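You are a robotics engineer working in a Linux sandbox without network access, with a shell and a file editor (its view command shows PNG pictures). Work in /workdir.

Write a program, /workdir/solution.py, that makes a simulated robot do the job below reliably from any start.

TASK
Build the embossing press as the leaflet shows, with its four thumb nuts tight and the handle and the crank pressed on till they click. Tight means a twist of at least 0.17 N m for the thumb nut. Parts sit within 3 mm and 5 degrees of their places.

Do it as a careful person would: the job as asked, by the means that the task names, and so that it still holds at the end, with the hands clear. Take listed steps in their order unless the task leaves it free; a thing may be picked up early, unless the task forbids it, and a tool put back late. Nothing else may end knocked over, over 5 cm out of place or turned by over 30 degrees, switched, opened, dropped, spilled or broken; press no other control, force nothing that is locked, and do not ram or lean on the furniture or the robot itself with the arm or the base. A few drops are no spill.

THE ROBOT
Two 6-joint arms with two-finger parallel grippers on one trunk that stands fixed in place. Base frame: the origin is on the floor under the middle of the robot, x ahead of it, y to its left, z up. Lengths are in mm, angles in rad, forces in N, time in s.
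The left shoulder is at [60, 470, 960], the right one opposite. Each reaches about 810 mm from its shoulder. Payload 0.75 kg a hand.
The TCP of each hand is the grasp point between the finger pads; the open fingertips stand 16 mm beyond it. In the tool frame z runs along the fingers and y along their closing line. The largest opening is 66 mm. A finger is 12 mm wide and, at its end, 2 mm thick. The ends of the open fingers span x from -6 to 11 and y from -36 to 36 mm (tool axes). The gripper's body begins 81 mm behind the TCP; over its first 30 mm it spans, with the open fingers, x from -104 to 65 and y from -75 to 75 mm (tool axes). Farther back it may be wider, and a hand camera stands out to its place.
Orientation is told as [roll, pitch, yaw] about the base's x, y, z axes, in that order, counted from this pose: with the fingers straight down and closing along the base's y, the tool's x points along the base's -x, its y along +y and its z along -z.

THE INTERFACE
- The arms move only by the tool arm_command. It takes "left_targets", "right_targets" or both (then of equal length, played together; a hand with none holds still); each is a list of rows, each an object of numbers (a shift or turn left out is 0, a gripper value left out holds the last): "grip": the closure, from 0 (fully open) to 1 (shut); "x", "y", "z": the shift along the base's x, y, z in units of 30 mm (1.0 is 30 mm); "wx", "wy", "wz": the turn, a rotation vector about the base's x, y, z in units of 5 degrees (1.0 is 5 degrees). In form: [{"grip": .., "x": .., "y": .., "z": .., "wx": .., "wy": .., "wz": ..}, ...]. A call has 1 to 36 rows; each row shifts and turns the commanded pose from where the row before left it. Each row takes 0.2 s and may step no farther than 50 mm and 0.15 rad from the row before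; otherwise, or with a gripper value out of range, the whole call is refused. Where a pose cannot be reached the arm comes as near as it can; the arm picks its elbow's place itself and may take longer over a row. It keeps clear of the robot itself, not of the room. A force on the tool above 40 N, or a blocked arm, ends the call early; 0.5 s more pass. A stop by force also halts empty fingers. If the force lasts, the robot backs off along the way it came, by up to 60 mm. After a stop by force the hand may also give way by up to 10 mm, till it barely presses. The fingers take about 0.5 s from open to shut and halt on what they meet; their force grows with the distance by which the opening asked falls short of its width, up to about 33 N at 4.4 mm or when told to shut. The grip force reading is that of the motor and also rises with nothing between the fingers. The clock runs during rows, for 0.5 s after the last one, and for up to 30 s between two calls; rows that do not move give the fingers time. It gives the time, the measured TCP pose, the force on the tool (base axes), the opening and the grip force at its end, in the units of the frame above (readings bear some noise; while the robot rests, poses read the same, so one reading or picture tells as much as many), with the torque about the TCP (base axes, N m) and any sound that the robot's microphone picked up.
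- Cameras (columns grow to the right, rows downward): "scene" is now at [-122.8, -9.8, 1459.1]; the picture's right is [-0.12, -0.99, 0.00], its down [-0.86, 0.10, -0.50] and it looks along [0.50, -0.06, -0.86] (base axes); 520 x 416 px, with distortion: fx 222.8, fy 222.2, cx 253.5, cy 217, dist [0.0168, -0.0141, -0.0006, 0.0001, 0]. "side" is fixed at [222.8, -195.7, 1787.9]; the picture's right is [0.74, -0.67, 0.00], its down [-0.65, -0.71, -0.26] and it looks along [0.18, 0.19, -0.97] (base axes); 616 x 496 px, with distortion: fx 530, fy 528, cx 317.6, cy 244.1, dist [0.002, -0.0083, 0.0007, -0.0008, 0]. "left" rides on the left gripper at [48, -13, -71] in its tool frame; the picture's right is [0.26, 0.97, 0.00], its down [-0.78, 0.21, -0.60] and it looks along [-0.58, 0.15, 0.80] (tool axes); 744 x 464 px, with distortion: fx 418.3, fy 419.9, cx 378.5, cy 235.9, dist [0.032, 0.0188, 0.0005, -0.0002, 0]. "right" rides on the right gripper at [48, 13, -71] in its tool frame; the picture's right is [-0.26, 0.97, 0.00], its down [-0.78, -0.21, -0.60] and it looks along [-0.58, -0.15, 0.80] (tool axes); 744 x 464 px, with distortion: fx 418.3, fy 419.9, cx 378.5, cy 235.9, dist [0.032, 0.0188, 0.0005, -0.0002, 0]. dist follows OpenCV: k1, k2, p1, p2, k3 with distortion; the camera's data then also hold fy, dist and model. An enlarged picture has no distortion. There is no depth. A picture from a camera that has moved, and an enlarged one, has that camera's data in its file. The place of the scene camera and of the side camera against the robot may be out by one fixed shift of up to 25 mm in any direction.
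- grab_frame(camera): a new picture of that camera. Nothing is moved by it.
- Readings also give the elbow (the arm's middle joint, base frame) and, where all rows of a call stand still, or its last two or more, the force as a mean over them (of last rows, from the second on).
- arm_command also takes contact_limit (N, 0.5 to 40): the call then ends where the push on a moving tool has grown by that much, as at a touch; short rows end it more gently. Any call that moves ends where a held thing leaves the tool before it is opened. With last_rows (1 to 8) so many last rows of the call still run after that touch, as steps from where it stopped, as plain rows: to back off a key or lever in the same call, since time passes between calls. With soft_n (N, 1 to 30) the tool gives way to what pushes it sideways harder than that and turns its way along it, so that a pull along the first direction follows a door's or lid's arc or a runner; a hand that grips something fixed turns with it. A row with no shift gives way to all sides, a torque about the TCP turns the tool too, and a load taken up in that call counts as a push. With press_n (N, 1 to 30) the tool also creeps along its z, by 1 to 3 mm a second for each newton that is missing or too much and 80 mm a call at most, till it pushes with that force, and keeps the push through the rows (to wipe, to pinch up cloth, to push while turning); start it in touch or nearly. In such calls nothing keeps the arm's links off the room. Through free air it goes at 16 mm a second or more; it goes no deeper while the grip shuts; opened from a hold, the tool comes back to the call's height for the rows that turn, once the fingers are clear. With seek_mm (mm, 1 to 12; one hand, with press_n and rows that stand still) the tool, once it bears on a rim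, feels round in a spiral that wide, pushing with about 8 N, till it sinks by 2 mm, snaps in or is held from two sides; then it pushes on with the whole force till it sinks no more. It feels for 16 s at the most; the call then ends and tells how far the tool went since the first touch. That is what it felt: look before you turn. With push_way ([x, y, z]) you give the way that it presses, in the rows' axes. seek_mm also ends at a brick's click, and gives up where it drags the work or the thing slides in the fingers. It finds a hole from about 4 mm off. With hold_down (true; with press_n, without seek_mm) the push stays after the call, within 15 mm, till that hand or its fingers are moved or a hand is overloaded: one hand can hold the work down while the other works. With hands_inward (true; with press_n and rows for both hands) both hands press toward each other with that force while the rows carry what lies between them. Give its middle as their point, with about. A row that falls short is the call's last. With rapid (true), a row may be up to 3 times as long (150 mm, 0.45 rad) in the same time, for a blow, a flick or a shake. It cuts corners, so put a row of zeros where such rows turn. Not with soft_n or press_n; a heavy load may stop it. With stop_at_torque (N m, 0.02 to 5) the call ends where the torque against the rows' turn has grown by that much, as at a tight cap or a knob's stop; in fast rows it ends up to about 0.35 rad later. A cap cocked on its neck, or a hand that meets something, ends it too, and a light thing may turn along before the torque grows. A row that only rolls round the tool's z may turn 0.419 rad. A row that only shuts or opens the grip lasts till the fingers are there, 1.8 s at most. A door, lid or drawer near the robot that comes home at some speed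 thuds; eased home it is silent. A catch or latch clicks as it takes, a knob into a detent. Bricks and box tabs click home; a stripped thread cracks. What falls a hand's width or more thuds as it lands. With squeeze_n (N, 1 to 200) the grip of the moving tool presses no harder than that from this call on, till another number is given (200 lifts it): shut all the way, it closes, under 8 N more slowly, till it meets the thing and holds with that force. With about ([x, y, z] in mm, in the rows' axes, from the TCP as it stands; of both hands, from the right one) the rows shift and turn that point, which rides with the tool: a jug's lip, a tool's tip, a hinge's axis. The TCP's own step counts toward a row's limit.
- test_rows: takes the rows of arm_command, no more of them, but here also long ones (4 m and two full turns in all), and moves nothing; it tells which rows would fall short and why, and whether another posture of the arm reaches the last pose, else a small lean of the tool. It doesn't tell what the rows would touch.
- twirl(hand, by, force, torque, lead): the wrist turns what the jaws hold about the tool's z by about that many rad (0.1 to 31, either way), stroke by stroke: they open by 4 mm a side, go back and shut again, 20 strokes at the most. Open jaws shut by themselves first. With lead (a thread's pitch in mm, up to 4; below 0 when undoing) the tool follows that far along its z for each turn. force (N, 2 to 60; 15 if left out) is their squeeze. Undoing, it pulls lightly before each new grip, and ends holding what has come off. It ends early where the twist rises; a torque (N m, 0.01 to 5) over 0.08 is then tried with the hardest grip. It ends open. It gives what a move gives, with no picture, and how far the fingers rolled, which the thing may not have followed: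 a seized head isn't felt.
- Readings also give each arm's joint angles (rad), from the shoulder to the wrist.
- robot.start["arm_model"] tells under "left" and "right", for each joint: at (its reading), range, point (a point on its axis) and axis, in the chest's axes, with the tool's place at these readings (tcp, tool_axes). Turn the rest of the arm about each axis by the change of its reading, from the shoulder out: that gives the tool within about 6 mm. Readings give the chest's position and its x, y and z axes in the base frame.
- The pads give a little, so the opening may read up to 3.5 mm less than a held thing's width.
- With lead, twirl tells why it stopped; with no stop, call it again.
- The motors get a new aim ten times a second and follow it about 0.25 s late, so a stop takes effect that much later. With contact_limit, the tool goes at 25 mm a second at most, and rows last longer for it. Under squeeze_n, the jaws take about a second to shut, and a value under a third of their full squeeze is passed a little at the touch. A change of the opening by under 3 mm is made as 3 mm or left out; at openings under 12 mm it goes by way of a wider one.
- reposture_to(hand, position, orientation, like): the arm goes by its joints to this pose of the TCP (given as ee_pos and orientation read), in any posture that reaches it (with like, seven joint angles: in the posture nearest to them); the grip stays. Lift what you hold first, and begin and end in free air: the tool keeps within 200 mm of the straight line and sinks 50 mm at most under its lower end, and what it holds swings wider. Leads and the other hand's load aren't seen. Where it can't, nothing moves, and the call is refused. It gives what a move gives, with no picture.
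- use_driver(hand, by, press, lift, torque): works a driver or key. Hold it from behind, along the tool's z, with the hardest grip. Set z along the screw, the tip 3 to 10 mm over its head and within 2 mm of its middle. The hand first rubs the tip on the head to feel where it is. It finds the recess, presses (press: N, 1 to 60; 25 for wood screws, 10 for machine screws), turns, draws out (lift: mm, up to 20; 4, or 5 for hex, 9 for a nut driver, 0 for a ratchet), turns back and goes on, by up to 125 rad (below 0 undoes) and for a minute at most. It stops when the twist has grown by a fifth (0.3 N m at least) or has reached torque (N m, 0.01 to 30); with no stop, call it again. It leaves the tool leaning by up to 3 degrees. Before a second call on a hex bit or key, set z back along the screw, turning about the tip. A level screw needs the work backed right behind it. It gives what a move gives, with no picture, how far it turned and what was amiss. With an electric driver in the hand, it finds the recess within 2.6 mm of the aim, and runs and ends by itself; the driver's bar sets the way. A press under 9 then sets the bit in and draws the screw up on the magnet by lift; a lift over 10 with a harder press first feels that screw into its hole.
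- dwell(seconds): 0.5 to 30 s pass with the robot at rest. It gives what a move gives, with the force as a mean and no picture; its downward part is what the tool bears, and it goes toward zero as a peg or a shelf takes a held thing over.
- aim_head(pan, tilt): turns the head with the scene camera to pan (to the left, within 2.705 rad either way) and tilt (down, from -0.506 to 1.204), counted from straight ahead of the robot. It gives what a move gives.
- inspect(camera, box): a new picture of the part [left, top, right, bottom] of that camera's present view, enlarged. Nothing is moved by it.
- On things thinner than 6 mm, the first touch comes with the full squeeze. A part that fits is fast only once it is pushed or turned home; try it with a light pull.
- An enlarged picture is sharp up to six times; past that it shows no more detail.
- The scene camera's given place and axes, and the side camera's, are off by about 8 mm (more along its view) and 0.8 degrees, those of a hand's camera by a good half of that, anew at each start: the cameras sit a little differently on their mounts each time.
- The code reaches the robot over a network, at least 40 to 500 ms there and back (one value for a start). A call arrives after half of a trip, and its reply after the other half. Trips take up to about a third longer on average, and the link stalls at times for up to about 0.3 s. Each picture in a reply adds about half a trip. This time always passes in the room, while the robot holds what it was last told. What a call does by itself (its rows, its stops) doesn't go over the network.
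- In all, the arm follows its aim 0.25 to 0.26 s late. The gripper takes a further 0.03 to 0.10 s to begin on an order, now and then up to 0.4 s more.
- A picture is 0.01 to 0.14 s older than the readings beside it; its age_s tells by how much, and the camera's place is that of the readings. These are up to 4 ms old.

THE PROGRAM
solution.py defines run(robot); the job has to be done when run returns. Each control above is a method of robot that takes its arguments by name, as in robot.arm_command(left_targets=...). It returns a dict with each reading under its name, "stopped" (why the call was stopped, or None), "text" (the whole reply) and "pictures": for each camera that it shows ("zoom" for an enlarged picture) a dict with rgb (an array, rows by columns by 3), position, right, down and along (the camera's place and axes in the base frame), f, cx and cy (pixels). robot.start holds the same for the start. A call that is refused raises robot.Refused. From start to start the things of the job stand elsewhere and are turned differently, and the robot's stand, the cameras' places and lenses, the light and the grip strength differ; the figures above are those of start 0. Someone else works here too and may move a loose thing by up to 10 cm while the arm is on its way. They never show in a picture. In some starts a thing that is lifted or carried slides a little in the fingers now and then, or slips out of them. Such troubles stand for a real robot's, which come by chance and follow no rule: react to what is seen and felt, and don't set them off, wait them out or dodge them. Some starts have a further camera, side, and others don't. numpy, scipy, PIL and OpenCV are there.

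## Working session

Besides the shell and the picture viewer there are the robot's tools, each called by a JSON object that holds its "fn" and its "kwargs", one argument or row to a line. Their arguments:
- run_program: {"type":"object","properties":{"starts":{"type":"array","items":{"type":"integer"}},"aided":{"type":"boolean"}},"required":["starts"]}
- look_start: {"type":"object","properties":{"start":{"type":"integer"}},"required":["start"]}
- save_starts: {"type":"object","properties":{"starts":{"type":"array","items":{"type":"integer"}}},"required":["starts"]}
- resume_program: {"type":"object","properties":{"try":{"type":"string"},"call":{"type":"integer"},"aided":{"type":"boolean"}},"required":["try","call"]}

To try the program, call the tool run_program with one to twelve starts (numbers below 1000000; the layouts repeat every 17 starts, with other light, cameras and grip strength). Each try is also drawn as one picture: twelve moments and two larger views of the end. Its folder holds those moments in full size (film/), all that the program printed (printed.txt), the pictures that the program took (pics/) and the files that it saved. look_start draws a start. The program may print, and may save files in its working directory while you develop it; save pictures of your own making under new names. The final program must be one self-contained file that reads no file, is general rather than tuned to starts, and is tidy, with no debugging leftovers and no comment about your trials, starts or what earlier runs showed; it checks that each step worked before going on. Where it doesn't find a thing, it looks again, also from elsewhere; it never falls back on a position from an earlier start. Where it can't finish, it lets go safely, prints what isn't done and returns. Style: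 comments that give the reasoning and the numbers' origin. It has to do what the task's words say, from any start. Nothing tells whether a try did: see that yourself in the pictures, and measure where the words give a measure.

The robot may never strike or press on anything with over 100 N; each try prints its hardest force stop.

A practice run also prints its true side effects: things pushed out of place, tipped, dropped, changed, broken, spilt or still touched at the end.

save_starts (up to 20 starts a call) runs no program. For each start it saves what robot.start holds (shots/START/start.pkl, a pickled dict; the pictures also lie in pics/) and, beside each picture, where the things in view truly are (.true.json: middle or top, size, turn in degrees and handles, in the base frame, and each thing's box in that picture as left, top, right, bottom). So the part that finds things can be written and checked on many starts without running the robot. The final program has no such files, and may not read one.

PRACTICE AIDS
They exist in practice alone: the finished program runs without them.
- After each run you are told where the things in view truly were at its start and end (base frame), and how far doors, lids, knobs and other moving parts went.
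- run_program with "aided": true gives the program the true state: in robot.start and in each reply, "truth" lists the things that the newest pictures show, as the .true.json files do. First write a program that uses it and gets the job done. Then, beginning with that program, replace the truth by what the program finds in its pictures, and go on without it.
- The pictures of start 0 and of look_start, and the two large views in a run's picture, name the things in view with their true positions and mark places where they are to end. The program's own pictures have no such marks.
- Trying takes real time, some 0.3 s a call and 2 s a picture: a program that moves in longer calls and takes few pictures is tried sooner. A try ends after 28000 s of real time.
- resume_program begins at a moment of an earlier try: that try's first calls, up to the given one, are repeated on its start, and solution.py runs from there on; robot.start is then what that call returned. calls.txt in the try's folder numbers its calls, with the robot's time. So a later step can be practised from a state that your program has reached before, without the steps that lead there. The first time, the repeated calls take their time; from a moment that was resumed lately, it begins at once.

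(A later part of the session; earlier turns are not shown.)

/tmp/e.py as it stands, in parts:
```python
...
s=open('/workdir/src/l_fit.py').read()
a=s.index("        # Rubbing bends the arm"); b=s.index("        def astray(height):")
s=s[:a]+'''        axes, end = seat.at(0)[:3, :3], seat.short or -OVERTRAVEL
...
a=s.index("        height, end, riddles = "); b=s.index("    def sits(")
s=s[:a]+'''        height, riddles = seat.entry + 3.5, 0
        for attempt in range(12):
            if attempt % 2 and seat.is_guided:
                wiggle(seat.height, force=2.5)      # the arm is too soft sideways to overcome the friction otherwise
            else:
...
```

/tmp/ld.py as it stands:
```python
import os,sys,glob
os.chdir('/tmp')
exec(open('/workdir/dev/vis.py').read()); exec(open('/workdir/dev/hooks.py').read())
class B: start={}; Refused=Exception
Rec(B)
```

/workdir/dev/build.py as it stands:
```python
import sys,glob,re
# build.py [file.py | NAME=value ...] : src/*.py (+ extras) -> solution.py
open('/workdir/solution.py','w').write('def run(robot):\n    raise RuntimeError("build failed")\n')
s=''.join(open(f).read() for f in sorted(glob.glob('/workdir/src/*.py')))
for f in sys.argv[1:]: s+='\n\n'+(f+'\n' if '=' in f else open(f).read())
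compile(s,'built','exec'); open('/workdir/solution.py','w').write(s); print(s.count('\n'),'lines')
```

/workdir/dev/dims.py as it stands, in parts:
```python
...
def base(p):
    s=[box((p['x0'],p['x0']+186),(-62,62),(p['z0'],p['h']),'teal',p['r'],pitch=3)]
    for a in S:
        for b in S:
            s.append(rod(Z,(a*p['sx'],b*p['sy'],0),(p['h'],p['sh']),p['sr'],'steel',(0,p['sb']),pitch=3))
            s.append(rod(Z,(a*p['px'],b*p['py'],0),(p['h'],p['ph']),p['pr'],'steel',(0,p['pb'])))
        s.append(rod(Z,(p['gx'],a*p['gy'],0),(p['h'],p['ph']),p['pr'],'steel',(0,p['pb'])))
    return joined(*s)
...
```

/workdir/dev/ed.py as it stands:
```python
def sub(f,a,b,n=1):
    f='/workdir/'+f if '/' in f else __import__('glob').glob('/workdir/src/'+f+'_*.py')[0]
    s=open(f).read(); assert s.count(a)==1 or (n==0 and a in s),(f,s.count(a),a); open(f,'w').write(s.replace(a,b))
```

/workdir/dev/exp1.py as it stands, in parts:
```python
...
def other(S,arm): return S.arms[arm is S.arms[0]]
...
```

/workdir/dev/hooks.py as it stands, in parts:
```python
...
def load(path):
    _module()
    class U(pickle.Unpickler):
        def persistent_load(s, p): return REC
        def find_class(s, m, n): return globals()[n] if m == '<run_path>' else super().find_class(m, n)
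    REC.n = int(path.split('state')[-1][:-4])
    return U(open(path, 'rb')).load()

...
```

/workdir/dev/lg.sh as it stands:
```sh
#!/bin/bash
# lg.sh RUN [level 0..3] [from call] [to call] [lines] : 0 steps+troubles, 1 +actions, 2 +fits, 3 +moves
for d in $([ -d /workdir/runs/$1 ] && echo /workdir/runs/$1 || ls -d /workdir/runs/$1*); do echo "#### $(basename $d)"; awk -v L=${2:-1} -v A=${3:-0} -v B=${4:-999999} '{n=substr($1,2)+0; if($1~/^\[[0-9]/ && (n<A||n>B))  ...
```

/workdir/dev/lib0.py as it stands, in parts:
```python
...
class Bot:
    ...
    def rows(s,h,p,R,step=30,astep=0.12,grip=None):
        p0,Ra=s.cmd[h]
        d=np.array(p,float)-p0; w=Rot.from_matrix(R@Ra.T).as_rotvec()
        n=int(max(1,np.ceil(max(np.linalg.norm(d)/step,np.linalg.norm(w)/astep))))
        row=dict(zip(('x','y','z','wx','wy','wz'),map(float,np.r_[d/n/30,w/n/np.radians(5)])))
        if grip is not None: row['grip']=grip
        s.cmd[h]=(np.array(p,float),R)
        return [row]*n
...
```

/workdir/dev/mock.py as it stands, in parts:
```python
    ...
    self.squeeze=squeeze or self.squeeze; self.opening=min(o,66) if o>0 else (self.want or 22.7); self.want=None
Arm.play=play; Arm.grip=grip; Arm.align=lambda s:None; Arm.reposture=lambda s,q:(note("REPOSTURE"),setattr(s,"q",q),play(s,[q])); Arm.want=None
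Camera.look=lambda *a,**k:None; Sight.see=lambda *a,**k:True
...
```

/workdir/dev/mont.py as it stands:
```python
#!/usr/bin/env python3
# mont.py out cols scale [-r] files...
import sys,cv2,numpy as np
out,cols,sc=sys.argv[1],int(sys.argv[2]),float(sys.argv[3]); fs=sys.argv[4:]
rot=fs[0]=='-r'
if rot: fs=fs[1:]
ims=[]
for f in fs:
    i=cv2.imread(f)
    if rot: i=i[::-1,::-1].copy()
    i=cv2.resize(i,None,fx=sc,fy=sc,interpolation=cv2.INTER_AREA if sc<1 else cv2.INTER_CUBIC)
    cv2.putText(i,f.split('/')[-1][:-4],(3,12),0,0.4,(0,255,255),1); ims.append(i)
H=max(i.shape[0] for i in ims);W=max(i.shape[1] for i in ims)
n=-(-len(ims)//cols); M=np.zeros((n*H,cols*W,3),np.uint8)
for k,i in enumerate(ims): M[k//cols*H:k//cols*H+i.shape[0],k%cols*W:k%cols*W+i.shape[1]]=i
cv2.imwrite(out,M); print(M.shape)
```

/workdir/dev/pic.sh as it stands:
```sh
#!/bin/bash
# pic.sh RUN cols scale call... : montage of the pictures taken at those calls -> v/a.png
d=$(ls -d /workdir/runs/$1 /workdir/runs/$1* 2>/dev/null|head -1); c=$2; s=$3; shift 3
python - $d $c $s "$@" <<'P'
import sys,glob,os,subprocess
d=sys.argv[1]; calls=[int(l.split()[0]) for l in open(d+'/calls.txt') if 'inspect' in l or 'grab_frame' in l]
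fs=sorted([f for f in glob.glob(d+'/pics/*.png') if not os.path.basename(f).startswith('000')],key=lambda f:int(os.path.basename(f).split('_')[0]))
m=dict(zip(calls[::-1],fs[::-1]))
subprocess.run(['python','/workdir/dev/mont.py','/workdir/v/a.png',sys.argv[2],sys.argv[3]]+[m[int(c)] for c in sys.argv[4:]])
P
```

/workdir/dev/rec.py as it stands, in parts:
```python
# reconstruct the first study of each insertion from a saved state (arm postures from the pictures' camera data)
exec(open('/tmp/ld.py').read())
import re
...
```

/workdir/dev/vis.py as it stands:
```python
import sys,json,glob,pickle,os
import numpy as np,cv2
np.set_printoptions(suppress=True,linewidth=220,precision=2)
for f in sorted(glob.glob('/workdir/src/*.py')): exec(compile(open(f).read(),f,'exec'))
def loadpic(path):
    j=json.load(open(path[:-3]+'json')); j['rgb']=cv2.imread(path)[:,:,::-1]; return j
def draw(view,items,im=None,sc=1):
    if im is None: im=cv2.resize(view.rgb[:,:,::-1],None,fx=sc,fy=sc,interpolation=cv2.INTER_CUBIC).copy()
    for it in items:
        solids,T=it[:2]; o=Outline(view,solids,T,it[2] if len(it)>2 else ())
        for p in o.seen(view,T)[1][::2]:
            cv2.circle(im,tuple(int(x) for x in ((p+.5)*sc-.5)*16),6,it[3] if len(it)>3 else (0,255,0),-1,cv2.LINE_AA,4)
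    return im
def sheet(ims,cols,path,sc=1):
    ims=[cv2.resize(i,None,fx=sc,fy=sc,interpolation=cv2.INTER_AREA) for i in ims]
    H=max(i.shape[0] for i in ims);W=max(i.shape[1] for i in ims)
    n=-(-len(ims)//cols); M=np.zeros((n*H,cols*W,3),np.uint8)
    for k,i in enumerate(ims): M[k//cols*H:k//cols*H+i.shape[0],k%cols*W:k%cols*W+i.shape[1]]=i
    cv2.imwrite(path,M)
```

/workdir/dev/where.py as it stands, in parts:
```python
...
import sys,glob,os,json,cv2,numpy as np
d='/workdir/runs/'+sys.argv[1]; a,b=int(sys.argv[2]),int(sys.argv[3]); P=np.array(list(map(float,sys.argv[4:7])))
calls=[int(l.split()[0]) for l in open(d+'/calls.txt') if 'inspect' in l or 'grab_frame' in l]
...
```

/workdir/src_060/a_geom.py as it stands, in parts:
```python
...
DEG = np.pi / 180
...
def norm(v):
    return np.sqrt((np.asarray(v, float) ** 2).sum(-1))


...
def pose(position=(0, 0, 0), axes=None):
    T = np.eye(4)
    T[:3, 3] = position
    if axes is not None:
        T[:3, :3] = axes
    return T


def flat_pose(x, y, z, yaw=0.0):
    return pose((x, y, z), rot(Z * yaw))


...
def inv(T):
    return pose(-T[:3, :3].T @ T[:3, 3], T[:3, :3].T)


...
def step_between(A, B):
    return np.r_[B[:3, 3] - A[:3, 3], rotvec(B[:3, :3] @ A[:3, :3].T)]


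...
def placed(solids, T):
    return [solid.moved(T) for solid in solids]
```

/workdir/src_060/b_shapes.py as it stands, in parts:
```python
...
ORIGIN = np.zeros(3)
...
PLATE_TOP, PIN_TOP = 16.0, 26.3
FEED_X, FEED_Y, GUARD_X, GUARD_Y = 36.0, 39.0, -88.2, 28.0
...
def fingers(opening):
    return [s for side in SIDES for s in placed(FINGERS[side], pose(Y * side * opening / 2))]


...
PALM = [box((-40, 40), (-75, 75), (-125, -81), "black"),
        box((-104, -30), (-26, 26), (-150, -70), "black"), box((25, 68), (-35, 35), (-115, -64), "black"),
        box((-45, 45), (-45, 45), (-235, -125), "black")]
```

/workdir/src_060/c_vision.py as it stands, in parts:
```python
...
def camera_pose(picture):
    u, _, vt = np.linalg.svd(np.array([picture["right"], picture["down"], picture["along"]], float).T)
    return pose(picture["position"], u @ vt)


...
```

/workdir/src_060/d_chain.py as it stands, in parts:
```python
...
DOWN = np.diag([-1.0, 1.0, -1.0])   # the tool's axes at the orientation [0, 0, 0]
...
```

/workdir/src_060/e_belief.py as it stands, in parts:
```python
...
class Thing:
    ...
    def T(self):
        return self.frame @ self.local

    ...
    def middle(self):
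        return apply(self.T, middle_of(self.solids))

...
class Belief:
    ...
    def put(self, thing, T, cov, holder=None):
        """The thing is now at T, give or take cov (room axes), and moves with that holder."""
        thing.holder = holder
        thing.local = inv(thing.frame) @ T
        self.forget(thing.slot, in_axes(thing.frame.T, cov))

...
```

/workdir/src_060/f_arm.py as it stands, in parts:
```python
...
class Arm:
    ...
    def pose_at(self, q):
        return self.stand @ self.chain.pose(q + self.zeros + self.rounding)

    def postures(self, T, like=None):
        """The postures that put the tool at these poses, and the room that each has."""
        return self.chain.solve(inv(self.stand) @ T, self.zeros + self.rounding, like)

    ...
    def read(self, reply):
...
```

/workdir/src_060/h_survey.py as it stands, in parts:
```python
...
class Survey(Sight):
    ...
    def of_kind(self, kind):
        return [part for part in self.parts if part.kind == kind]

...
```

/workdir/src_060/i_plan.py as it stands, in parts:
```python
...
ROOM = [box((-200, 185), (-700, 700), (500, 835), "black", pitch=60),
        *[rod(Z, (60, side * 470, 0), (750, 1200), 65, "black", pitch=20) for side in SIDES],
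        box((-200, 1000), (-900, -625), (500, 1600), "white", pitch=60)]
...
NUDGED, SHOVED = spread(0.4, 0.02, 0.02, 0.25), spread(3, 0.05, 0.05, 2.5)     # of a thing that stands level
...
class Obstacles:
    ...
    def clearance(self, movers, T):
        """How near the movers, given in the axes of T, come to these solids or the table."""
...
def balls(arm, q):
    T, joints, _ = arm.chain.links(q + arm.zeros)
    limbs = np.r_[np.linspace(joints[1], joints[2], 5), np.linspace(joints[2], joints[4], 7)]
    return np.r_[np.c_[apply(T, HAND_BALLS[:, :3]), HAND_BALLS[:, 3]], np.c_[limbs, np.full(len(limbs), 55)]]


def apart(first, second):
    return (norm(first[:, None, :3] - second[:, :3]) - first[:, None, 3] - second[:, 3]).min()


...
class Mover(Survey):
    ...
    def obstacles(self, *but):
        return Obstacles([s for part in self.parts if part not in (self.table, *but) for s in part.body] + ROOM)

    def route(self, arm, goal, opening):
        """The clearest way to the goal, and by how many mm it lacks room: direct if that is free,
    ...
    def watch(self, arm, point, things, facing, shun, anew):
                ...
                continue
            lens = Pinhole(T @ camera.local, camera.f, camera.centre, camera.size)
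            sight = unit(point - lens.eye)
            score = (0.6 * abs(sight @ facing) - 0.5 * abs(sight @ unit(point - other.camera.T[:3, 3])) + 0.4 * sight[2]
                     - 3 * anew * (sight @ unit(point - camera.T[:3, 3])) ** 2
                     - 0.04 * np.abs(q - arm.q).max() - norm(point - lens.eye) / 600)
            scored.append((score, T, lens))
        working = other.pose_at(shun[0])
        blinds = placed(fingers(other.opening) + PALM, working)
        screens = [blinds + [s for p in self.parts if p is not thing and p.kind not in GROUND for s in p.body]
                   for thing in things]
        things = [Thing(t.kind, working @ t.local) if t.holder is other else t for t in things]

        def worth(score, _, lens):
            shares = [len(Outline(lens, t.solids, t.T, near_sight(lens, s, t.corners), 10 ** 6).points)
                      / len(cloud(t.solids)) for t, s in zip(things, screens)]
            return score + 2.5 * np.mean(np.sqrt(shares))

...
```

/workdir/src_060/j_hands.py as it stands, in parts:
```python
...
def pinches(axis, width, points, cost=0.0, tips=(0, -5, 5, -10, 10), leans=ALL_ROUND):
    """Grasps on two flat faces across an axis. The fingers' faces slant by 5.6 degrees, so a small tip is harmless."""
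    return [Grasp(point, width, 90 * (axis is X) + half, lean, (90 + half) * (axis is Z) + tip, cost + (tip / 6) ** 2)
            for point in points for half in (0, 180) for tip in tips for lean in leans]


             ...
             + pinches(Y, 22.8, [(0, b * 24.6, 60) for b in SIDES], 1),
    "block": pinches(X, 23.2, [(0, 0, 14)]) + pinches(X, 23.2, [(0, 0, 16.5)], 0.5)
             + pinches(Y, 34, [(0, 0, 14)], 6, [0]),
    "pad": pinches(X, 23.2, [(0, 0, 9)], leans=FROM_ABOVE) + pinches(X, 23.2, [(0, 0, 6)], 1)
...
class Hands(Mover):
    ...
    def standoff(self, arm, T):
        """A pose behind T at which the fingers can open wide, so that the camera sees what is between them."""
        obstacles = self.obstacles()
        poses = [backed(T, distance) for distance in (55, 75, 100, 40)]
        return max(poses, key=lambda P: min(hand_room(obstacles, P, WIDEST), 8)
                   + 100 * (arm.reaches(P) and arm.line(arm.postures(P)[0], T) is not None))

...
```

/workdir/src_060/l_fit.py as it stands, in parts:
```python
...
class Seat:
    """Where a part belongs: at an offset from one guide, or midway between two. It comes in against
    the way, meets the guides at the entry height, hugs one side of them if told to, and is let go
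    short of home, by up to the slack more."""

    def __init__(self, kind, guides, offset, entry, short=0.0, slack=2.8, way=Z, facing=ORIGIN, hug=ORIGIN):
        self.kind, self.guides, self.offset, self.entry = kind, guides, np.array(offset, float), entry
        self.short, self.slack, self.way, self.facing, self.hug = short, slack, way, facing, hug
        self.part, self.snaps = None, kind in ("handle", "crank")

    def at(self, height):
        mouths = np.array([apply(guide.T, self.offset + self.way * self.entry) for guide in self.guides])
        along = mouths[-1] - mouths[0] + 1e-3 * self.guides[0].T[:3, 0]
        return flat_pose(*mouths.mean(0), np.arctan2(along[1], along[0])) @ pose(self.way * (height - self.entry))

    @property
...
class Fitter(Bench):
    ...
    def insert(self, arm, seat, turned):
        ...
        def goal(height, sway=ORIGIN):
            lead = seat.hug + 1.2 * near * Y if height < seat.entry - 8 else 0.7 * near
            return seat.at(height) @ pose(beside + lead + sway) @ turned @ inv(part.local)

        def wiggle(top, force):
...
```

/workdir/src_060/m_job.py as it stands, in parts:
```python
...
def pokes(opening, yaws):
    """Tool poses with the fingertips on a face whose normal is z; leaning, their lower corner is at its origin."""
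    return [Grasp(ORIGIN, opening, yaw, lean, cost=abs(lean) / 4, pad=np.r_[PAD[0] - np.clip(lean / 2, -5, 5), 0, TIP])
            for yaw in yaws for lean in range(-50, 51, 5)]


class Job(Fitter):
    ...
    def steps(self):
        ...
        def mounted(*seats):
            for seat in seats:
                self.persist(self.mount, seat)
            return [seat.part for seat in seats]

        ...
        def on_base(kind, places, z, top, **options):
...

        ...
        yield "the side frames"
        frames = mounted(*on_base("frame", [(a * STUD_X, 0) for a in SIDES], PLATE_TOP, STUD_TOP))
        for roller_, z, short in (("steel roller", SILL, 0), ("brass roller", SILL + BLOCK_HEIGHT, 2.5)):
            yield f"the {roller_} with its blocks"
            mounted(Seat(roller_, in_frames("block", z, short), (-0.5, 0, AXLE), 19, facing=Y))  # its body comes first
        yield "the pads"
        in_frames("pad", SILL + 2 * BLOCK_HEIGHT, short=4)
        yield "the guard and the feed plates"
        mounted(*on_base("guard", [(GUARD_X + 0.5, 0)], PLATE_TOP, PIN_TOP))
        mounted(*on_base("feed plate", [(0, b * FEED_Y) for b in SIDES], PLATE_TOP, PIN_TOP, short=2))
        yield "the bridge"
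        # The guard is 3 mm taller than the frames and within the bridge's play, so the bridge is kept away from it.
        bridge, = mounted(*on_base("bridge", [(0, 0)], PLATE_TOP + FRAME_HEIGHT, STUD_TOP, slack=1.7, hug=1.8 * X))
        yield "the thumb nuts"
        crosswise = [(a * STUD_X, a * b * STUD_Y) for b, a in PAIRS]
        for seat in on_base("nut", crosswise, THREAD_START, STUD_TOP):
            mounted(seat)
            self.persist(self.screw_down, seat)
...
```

View /workdir/v/a.png

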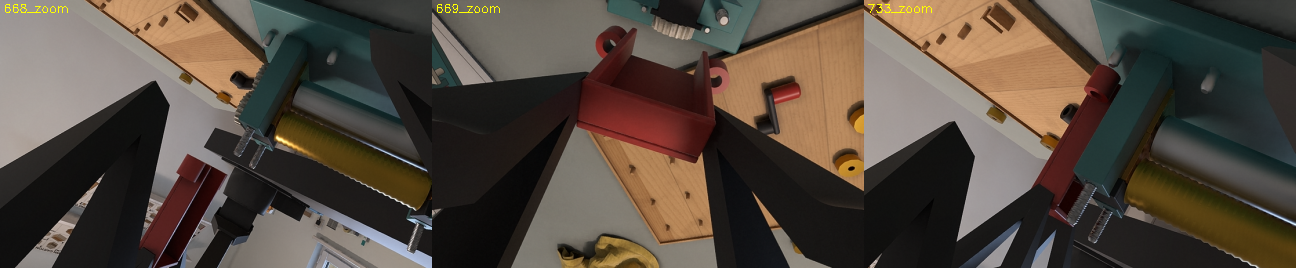

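```bash
cd /workdir && cat > /tmp/e1.py <<'EOF'
exec(open('dev/ed.py').read())
sub('l', '''    """Where a part belongs: at an offset from one guide, or midway between two. It comes in against
    the way, meets the guides at the entry height, hugs one side of them if told to, and is let go
    short of home, by up to the slack more."""

    def __init__(self, kind, guides, offset, entry, short=0.0, slack=2.8, way=Z, facing=ORIGIN, hug=ORIGIN):
''', '''    """Where a part belongs: at an offset from one guide, or midway between two. It comes in against
    the way, shifted by the berth till it is near, meets the guides at the entry height, hugs one side
    of them if told to, and is let go short of home, by up to the slack more."""

    def __init__(self, kind, guides, offset, entry, short=0.0, slack=2.8, way=Z, facing=ORIGIN, hug=ORIGIN,
                 berth=ORIGIN):
''')
sub('l', '''self.facing, self.hug = short, slack, way, facing, hug
''', '''self.facing, self.hug, self.berth = short, slack, way, facing, hug, berth
''')
sub('l', '''            return seat.at(height) @ pose(beside + lead + sway) @ turned @ inv(part.local)
''', '''            lead = seat.berth if height > seat.entry + 10 else lead
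            return seat.at(height) @ pose(beside + lead + sway) @ turned @ inv(part.local)
''')
sub('m', '''        mounted(*on_base("guard", [(GUARD_X + 0.5, 0)], PLATE_TOP, PIN_TOP))
''', '''        # Over its pins the guard would pass 1 mm from the pad's lips, but 3.5 mm from the gears behind it.
        mounted(*on_base("guard", [(GUARD_X + 0.5, 0)], PLATE_TOP, PIN_TOP, berth=-1.4 * X))
''')
sub('j', '''    "block": pinches(X, 23.2, [(0, 0, 14)]) + pinches(X, 23.2, [(0, 0, 16.5)], 0.5)
''', '''    # A block's slot is just narrower than a finger, which could wedge in it; so it is taken 3 mm off its middle.
    "block": pinches(X, 23.2, [(0, 3, 14)]) + pinches(X, 23.2, [(0, -3, 16.5)], 0.5)
''')
EOF
python /tmp/e1.py
cat > dev/ends.py <<'EOF'
# ends.py RUN... : the last pictures that the program took with the press in view + the end view
import sys,glob,cv2,numpy as np,json,os
ims=[]
for d in [x for r in sys.argv[1:] for x in sorted(glob.glob('/workdir/runs/'+r+'*'))]:
    f=sorted(glob.glob(d+'/film/*.png'))[-1]; im=cv2.imread(f)
    c=cv2.resize(im[178:258,285:385],(325,260),interpolation=cv2.INTER_CUBIC); cv2.putText(c,d.split('start')[1],(3,14),0,0.5,(0,255,255),1); ims.append(c)
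while len(ims)%4: ims.append(ims[0]*0)
cv2.imwrite('/workdir/v/a.png',np.vstack([np.hstack(ims[i:i+4]) for i in range(0,len(ims),4)]))
EOF
awk '$1>=1215 {printf "%s%s ", $1,substr($4,1,1)}' runs/060_start63/calls.txt | sed 's/[0-9]*a /./g'; echo;  awk '$1>=1500 {printf "%s%s ", $1,substr($4,1,1)}' runs/060_start82/calls.txt | sed 's/[0-9]*a /./g'
```

```text
..1217i 1218i .1220i 1221i ..1224i 1225i .....1231i 1232i ....1237i ..1240i 1241i .1243i .....1249i ..1252i 1253i ...1257i ..1260i .......1268i .1270i .......1278i ...1282i 1283i ..1286i 1287i ..1290i 1291i ..1294i 1295i .....1301i 1302i ..1305i ........1314r .1316i .................1334i .......1342i .1344i .......1352i .1354i .....1360i ..1363r .1365i 1366i ..1369i 1370i ..1373i 1374i ......1381i 1382i .....1388i 1389i .1391i .................
.1501i 1502i .1504r ..1507r 1508i ........................1533i ..1536i 1537i ..1540i 1541i .1543i .1545i .1547i .......1555i ..1558i 1559i ..1562i 1563i ....1568i 1569i ..1572i 1573i .....1579i 1580i ..1583i ....................
```

```bash
cd /workdir && dev/pic.sh 060_start63 4 0.43 1224 1231 1252 1316 && cp v/a.png v/b.png && dev/pic.sh 060_start82 4 0.43 1501 1508 1533 1583 && cp v/a.png v/c.png && python dev/ends.py 060_start55 060_start63 060_start81 060_start82 && python -c "
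import cv2,numpy as np
ims=[cv2.imread('v/%s.png'%n) for n in 'bca']
cv2.imwrite('v/a.png',np.vstack([cv2.resize(i,(1280,int(i.shape[0]*1280/i.shape[1]))) for i in ims]))"
```

```text
(199, 1280, 3)
(199, 1280, 3)
```

View /workdir/v/a.png

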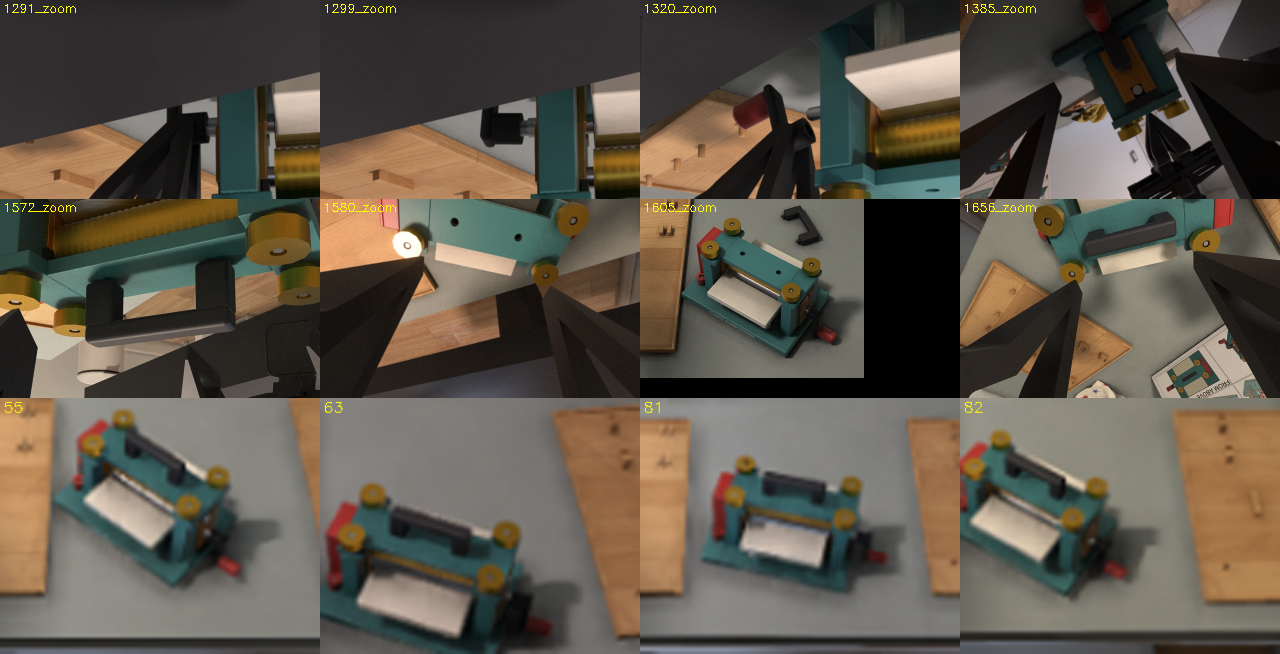

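```bash
cd /workdir && awk '$1>=1500 && $1<=1510' runs/060_start82/calls.txt | tr '\n' ';'; echo; grep -n "route\|lack" dev/hooks.py | cut -c1-200; grep -H "lack" runs/05[058]*/log.txt | sed 's/runs.//; s/.log.txt//' | cut -c1-80 | tail -8; dev/lg.sh 058_start42 3 1436 1448 30 | grep -v " fit " | cut -c1-130; python - <<'EOF'
import json,glob,os
d='/workdir/runs/060_start82'
calls=[int(l.split()[0]) for l in open(d+'/calls.txt') if 'inspect' in l or 'grab_frame' in l]
fs=sorted([f for f in glob.glob(d+'/pics/*.png') if not os.path.basename(f).startswith('000')],key=lambda f:int(os.path.basename(f).split('_')[0]))
m=dict(zip(calls[::-1],fs[::-1]))
for c in (1501,1502,1508,1545,1547):
    j=json.load(open(m[c][:-3]+'json')); print(c,j['position'],j['along'])
EOF
```

```text
1500 2205.0 s arm_command;1501 2205.1 s inspect;1502 2205.3 s inspect;1503 2208.7 s arm_command;1504 2210.2 s reposture_to;1505 2218.0 s arm_command;1506 2219.6 s arm_command;1507 2220.4 s reposture_to;1508 2220.5 s inspect;1509 2221.8 s arm_command;1510 2224.0 s arm_command;
92:_wrap(Mover, 'route', None, lambda s, r, arm, g, o: r[0] > 3 and log('  LACK %.0f' % r[0], arm.name))
#### 058_start42
[1437 2512s] study True rel [-0 -1.1 9.8] h 9.8 tilt 0.1 yaw -0.2 F[0 -0 -1] w14.8
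[1438 2514s] mv l 4 [-0.1 -0.1 1.3 -0.1 0.1 0] F[-2 3 2] w14.8 tw 0.03
[1439 2516s] mv l 3 [0.8 -0.6 4.9 -0.7 -0.2 0.1] F[-3 5 7] w14.8 tw 0.08
[1441 2516s] study True rel [0.2 0.3 2.3] h 2.3 tilt 0.8 yaw 0.0 F[-3 5 7] w14.8
[1441 2516s] let_go left F[-3 5 7] w14.8
[1442 2518s] mv l 1 [-0.2 0 0.1 -0 0.1 0.2] F[-1 0 1] w14.8 tw 0.04
[1444 2521s] mv l 6 [0.6 1.3 -0.6 -0.2 -0.1 0.1] F[2 -4 -3] w21.8 tw -0.01
[1445 2522s] mv l 2 free [-0.4 -0.5 -1.7 -0.1 0 0.1] F[2 -4 -3] w21.8 tw -0.03
[1448 2524s] study True rel [0.1 -0.1 2.2] h 2.2 tilt 0.3 yaw -0.3 F[-0 1 -0] w65.8
[1448 2524s] press handle right lean 0
1501 [500.4, -210.2, 941.6] [-0.4687, 0.8513, -0.2358]
1502 [291.3, 61.4, 933.8] [0.3393, -0.4634, -0.8187]
1508 [434.4, -8.7, 1011.6] [-0.6007, 0.1331, -0.7884]
1545 [386.6, -121.6, 967.7] [0.6631, 0.2718, -0.6975]
1547 [538.0, -181.2, 849.3] [-0.1795, 0.8977, -0.4022]
```

```bash
cd /workdir && for f in runs/05[058]*/log.txt; do awk -v f=$(basename $(dirname $f)) '/== STEP/{s=$5} /LACK/{a=a" "s":"$4 substr($5,1,1)} END{print f, a}' $f; done | cut -c1-150; dev/pic.sh 060_start82 2 0.6 1502 1508
```

```text
055_start1021  25:10r
055_start1026 
055_start37  13:11r
055_start49  4:22r 26:11l
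055_start50 
055_start62 
058_start39  19:13r 25:3l
058_start41  26:4l
058_start42  26:21l
058_start44  9:46r
058_start51  8:18r 8:18r 8:18r 8:18r 8:18r 8:18r 8:18r 8:18r 8:18r 8:18r 8:25r 8:18r 8:18r 8:18r 8:18r 8:18r 8:22r 8:18r 8:18r 8:18r 8:18r 8:13r 25:3r
058_start60 
(277, 892, 3)
```

View /workdir/v/a.png

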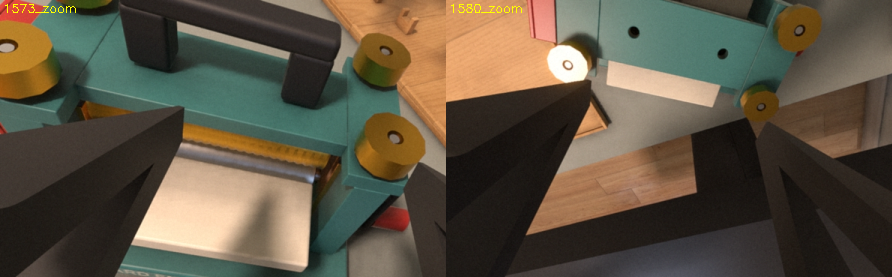

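```bash
cd /workdir && python dev/build.py dev/hooks.py >/dev/null; ls runs/058_start44/state* | sort -V | tail -2; cat > /tmp/t1.py <<'EOF'
exec(open('/tmp/ld.py').read())
import numpy as np, json
np.set_printoptions(precision=2,suppress=True,linewidth=160)
f=sorted(glob.glob('/workdir/runs/058_start44/state*'),key=lambda s:int(s.split('state')[1][:-4]))[-1]
job=load(f)
d='/workdir/runs/060_start82'
calls=[int(l.split()[0]) for l in open(d+'/calls.txt') if 'inspect' in l or 'grab_frame' in l]
fs=sorted([f for f in glob.glob(d+'/pics/*.png') if not os.path.basename(f).startswith('000')],key=lambda f:int(os.path.basename(f).split('_')[0]))
m=dict(zip(calls[::-1],fs[::-1]))
L,R=job.arms
job.base.local=flat_pose(388,-2,740,-123*DEG)
h=job.of_kind('handle')[0]; job.belief.put(h,job.base.T@pose(Z*99),NUDGED,job.base)
def tool(arm,c):
    j=json.load(open(m[c][:-3]+'json')); return camera_pose(j)@inv(arm.camera.local)
for arm,c in ((L,1502),(R,1501)):
    arm.q=arm.postures(tool(arm,c))[0]; arm.T=arm.pose_at(arm.q); arm.opening=66; arm.held=None; print(arm.q,arm.T[:3,3])
print(R.postures(tool(R,1508)),tool(R,1508)[:3,3])
face=h.T@pose(Z*31)
g=min(pokes(36,(90,270)),key=lambda g:norm(step_between(face@g.T,tool(R,1508))[3:]))
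goal=job.standoff(R,face@g.T); lack,path=job.route(R,goal,66); print(lack,len(path))
ob=Obstacles(h.body)
for q in path[::2]: print(q,R.pose_at(q)[:3,3].round(),round(ob.clearance(fingers(66)+PALM,R.pose_at(q))),round(apart(balls(R,q),balls(L,L.q))))
EOF
python /tmp/t1.py
```

```text
runs/058_start44/state1399.pkl
runs/058_start44/state1485.pkl
[ 1.29  0.52  2.03  1.06 -0.79  2.7 ] [320.01  24.37 866.47]
[ 0.47  0.63  1.27  0.62  1.36 -2.17] [ 460.1  -135.67  918.12]
(array([ 0.99,  1.08,  0.19, -0.08,  1.93, -2.25]), array(-1.)) [384.02   2.96 940.6 ]
0 8
[ 0.47  0.63  1.27  0.62  1.36 -2.17] [ 460. -136.  918.] 25 147
[ 0.64  0.72  1.03  0.38  1.48 -2.  ] [438. -88. 918.] 25 97
[ 0.82  0.81  0.78  0.15  1.6  -1.83] [415. -42. 925.] 25 55
[ 0.99  0.9   0.54 -0.09  1.72 -1.66] [385.   0. 941.] 25 19
```

```bash
cd /workdir && cat >> /tmp/t1.py <<'EOF'
print('left park')
goal=pose((315,400,1080),DOWN); lack,path=job.route(L,goal,66); print(lack,len(path))
for q in [L.q]+path[:22:1]: print(q,L.pose_at(q)[:3,3].round(),round(ob.clearance(fingers(66)+PALM,L.pose_at(q))),round(job.obstacles().clearance(fingers(66)+PALM,L.pose_at(q))))
EOF
python /tmp/t1.py | sed -n '/left park/,$p'
```

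```text
left park
0 21
[ 1.29  0.52  2.03  1.06 -0.79  2.7 ] [320.  24. 866.] 25 -14
[ 1.29  0.52  2.03  1.06 -0.79  2.7 ] [320.  24. 866.] 25 -14
[ 1.23  0.47  2.02  1.01 -0.66  2.58] [329.  19. 876.] 25 1
[ 1.18  0.43  2.01  0.95 -0.54  2.45] [338.  16. 887.] 22 17
[ 1.13  0.39  2.    0.9  -0.41  2.32] [346.  16. 899.] 25 25
[ 1.08  0.34  1.98  0.84 -0.28  2.2 ] [353.  20. 911.] 25 25
[ 1.02  0.3   1.97  0.79 -0.16  2.07] [359.  27. 923.] 25 25
[ 0.97  0.26  1.96  0.73 -0.03  1.94] [365.  37. 935.] 25 25
[0.92 0.21 1.95 0.68 0.1  1.82] [370.  51. 947.] 25 25
[0.87 0.17 1.94 0.62 0.23 1.69] [374.  68. 958.] 25 25
[0.81 0.13 1.93 0.57 0.35 1.56] [378.  88. 969.] 25 25
[0.76 0.09 1.92 0.51 0.48 1.44] [380. 111. 979.] 25 25
[0.71 0.04 1.91 0.46 0.61 1.31] [382. 137. 989.] 25 25
[ 0.65 -0.    1.9   0.4   0.73  1.18] [381. 165. 999.] 25 25
[ 0.6  -0.04  1.89  0.35  0.86  1.06] [ 380.  196. 1008.] 25 25
[ 0.55 -0.09  1.87  0.29  0.99  0.93] [ 376.  229. 1018.] 25 25
[ 0.5  -0.13  1.86  0.24  1.11  0.8 ] [ 370.  263. 1029.] 25 25
[ 0.44 -0.17  1.85  0.18  1.24  0.68] [ 361.  298. 1040.] 25 25
[ 0.39 -0.22  1.84  0.13  1.37  0.55] [ 349.  333. 1052.] 25 25
[ 0.34 -0.26  1.83  0.07  1.5   0.42] [ 334.  367. 1066.] 25 25
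[ 0.29 -0.3   1.82  0.02  1.62  0.3 ] [ 315.  400. 1080.] 25 25
[ 0.29 -0.3   1.82  0.02  1.62  0.3 ] [ 315.  400. 1080.] 25 25
```

```bash
cd /workdir && cat > /tmp/e1.py <<'EOF'
exec(open('dev/ed.py').read())
sub('i', '''        blinds = placed(fingers(other.opening) + PALM, working)
''', '''        blinds = placed(fingers(other.opening) + PALM, working) + ROOM[:1]
''')
EOF
python /tmp/e1.py; python dev/build.py dev/hooks.py MAXSET=6; (OMP_NUM_THREADS=1 timeout 550 python dev/mock.py 1 2 3 6 9 12 2>&1 | sed 's/ sim .*AT/ AT/; s/ ste:.* gua/ gua/; s/ fee.* cra/ cra/; s/REPOSTURE//g' | cut -c1-200 | tail -7) & (OMP_NUM_THREADS=1 timeout 550 python dev/mock.py 5 7 13 15 16 17 2>&1 | sed 's/ sim .*AT/ AT/; s/ ste:.* gua/ gua/; s/ fee.* cra/ cra/; s/REPOSTURE//g' | cut -c1-200 | tail -7); wait
```

```text
2919 lines
## 1 45s cpu 1666s AT [465. -71.] -130 fra:L22>22 fra:L30>30 blo:L30>30 blo:L38>38 gua:L30>30(-1.4) cra:R44>22 press:L25 press:R65  han:L41(-1.9)>[490. 123.] han:L23>68   press:R0
## 2 38s cpu 1527s AT [390. -57.] -127 fra:L8>7 fra:L15>15 blo:L15>15 blo:L22>22 gua:L9>9 cra:R44>23 press:L10 press:R64  han:L36>[327. 198.] han:L30>60  press:R0
## 3 44s cpu 1594s AT [386. -16.] -123 fra:L0>0 fra:L7>7 blo:L15>15 blo:L15>15 gua:L0>0 cra:R22>46  press:L0 press:R61 han:L30>[415. 168.] han:L23>68   press:R0
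## 6 43s cpu 1564s AT [398. -17.] -125 fra:L0>0 fra:L8>7 blo:L15>15 blo:L15>15 gua:L9>9 cra:R44(-0.7)>23  press:L0 press:R61  han:L22>22  press:R0
## 9 41s cpu 1593s AT [ 406. -109.] -136 fra:L23>22 fra:L30>30 blo:L30>30 blo:L37>38 gua:R8>7 cra:R22>45  press:L25 press:R60 han:L35(-0.8)>[355.  72.] han:R23 >68 press:R0
## 12 43s cpu 1566s AT [374.  -6.] -127 fra:L0>0 fra:L0>0 LACK6 blo:L15>15 blo:L15>15 LACK13 gua:L0>0 cra:R37>30 press:L0 press:R60  han:L12>7  press:R0
## 5 72s cpu 1596s AT [366.  -2.] -117 fra:L0>0 fra:L0>0 blo:L7>8 blo:L15>15 gua:L0>0 cra:R37>31 press:L0 press:R56  han:L23>68   press:L0 
## 7 42s cpu 1622s AT [417. -22.] -131 fra:L0>0 fra:L15>15 blo:L15>15 blo:L15>15 gua:L9>9 cra:R7>60  press:L5 press:R61 han:L42>[372. 177.] han:L23>67   press:R0
## 13 37s cpu 1505s AT [410. -96.] -136 fra:L15>15 fra:L23>22 blo:L22>22 blo:L37>38 gua:R8>7 cra:R22>45  press:L25 press:R56 han:L38>53(-0.2)  press:R0
## 15 48s cpu 1576s AT [395. -11.] -123 fra:L0>0 fra:L8>8 LACK38 LACK45 LACK8 blo:L15>15 blo:L15>15 gua:L1>0 cra:R52(-0.1)>16 press:L0 press:R55  han:L21>53(-0.1)  press:R0
## 16 38s cpu 1582s AT [ 410. -120.] -131 fra:L23>22 fra:L38>37 blo:L30>30 blo:L45>45 gua:R8>7 cra:R52>16 press:L30 press:R61  han:L48(-2.1)>[488.  78.] han:L30>60  press:R0
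## 17 43s cpu 1629s AT [422.  -8.] -123 fra:L0>0 fra:L15>15 blo:L15>15 blo:L15>15 gua:L9>9 cra:R52>18  press:L5 press:R65  han:L26(-0.8)>[398. 198.] han:L23>67   press:L5 
```

```bash
cd /workdir && cat > /tmp/x.py <<'EOF'
_route0 = Mover.route
def _route1(self, arm, goal, opening):
    lack, path = _route0(self, arm, goal, opening)
    if lack > 5:
        movers = fingers(opening) + PALM; rows = []
        for i, q in enumerate(path):
            T = arm.pose_at(q)
            rows += [(round(float(Obstacles(p.body).clearance(movers, T))), p.kind, i) for p in self.parts if p is not self.table and p is not arm.held]
            rows += [(round(float(Obstacles([s]).clearance(movers, T))), 'room%d' % k, i) for k, s in enumerate(ROOM)]
            rows.append((round(float(apart(balls(arm, q), balls(arm.other, arm.other.q)))), 'arm', i))
        open('/tmp/lacks.txt', 'a').write('%s lack %.0f n %d %s from %s to %s\n' % (arm.name, lack, len(path), sorted(rows)[:3], arm.T[:3, 3].round(), goal[:3, 3].round()))
    return lack, path
Mover.route = _route1
EOF
rm -f /tmp/lacks.txt; python dev/build.py dev/hooks.py /tmp/x.py MAXSET=6; (OMP_NUM_THREADS=1 timeout 550 python dev/mock.py 12 >/dev/null 2>&1) & (OMP_NUM_THREADS=1 timeout 550 python dev/mock.py 15 >/dev/null 2>&1); wait; cat /tmp/lacks.txt
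```

```text
2934 linescat: /tmp/lacks.txt: No such file or directory
```

```bash
cd /workdir && grep -n "exec\|route" dev/mock.py | cut -c1-200; cat dev/vis.py | head -5 | cut -c1-200
```

```text
2:exec(open('/workdir/dev/vis.py').read())
44:_r=Mover.route
45:def route(self,arm,goal,o):
49:Mover.route=route
79:if os.environ.get('X'): exec(open(os.environ['X']).read())
import sys,json,glob,pickle,os
import numpy as np,cv2
np.set_printoptions(suppress=True,linewidth=220,precision=2)
for f in sorted(glob.glob('/workdir/src/*.py')): exec(compile(open(f).read(),f,'exec'))
def loadpic(path):
```

```bash
cd /workdir && (X=/tmp/x.py OMP_NUM_THREADS=1 timeout 550 python dev/mock.py 12 10 4 >/dev/null 2>&1) & (X=/tmp/x.py OMP_NUM_THREADS=1 timeout 550 python dev/mock.py 15 8 14 >/dev/null 2>&1); wait; cat /tmp/lacks.txt
```

```text
right lack 6 n 40 [(12, 'arm', 9), (13, 'arm', 10), (16, 'arm', 8)] from [520. -73. 919.] to [121. -61. 946.]
right lack 38 n 117 [(-20, 'arm', 95), (-18, 'arm', 96), (-16, 'arm', 97)] from [537. -75. 919.] to [ 153. -123.  946.]
right lack 45 n 26 [(-27, 'arm', 9), (-23, 'arm', 10), (-11, 'arm', 11)] from [537. -75. 919.] to [ 172. -170.  946.]
right lack 13 n 41 [(5, 'arm', 9), (7, 'arm', 10), (9, 'arm', 8)] from [520. -73. 898.] to [121. -61. 925.]
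right lack 8 n 36 [(10, 'frame', 6), (12, 'room0', 17), (12, 'room0', 18)] from [537. -75. 919.] to [146. -68. 946.]
right lack 10 n 12 [(8, 'arm', 8), (15, 'arm', 9), (25, 'base', 0)] from [ 315. -400. 1080.] to [ 220. -168.  903.]
right lack 5 n 40 [(13, 'arm', 9), (13, 'arm', 10), (14, 'arm', 16)] from [526. -80. 919.] to [125. -66. 947.]
right lack 9 n 39 [(9, 'arm', 20), (10, 'arm', 19), (18, 'arm', 21)] from [ 181. -225.  920.] to [492. -82. 841.]
right lack 7 n 20 [(5, 'room3', 15), (5, 'room3', 16), (5, 'room3', 17)] from [352. -26. 855.] to [ 323. -487.  824.]
right lack 7 n 20 [(5, 'room3', 15), (5, 'room3', 16), (5, 'room3', 17)] from [352. -26. 855.] to [ 323. -487.  824.]
```

```bash
cd /workdir && python dev/build.py && rm -rf src_061 && cp -r src src_061 && cp solution.py final_061.py && awk 'length>120' solution.py | wc -l
```

```text
2772 lines
0
```

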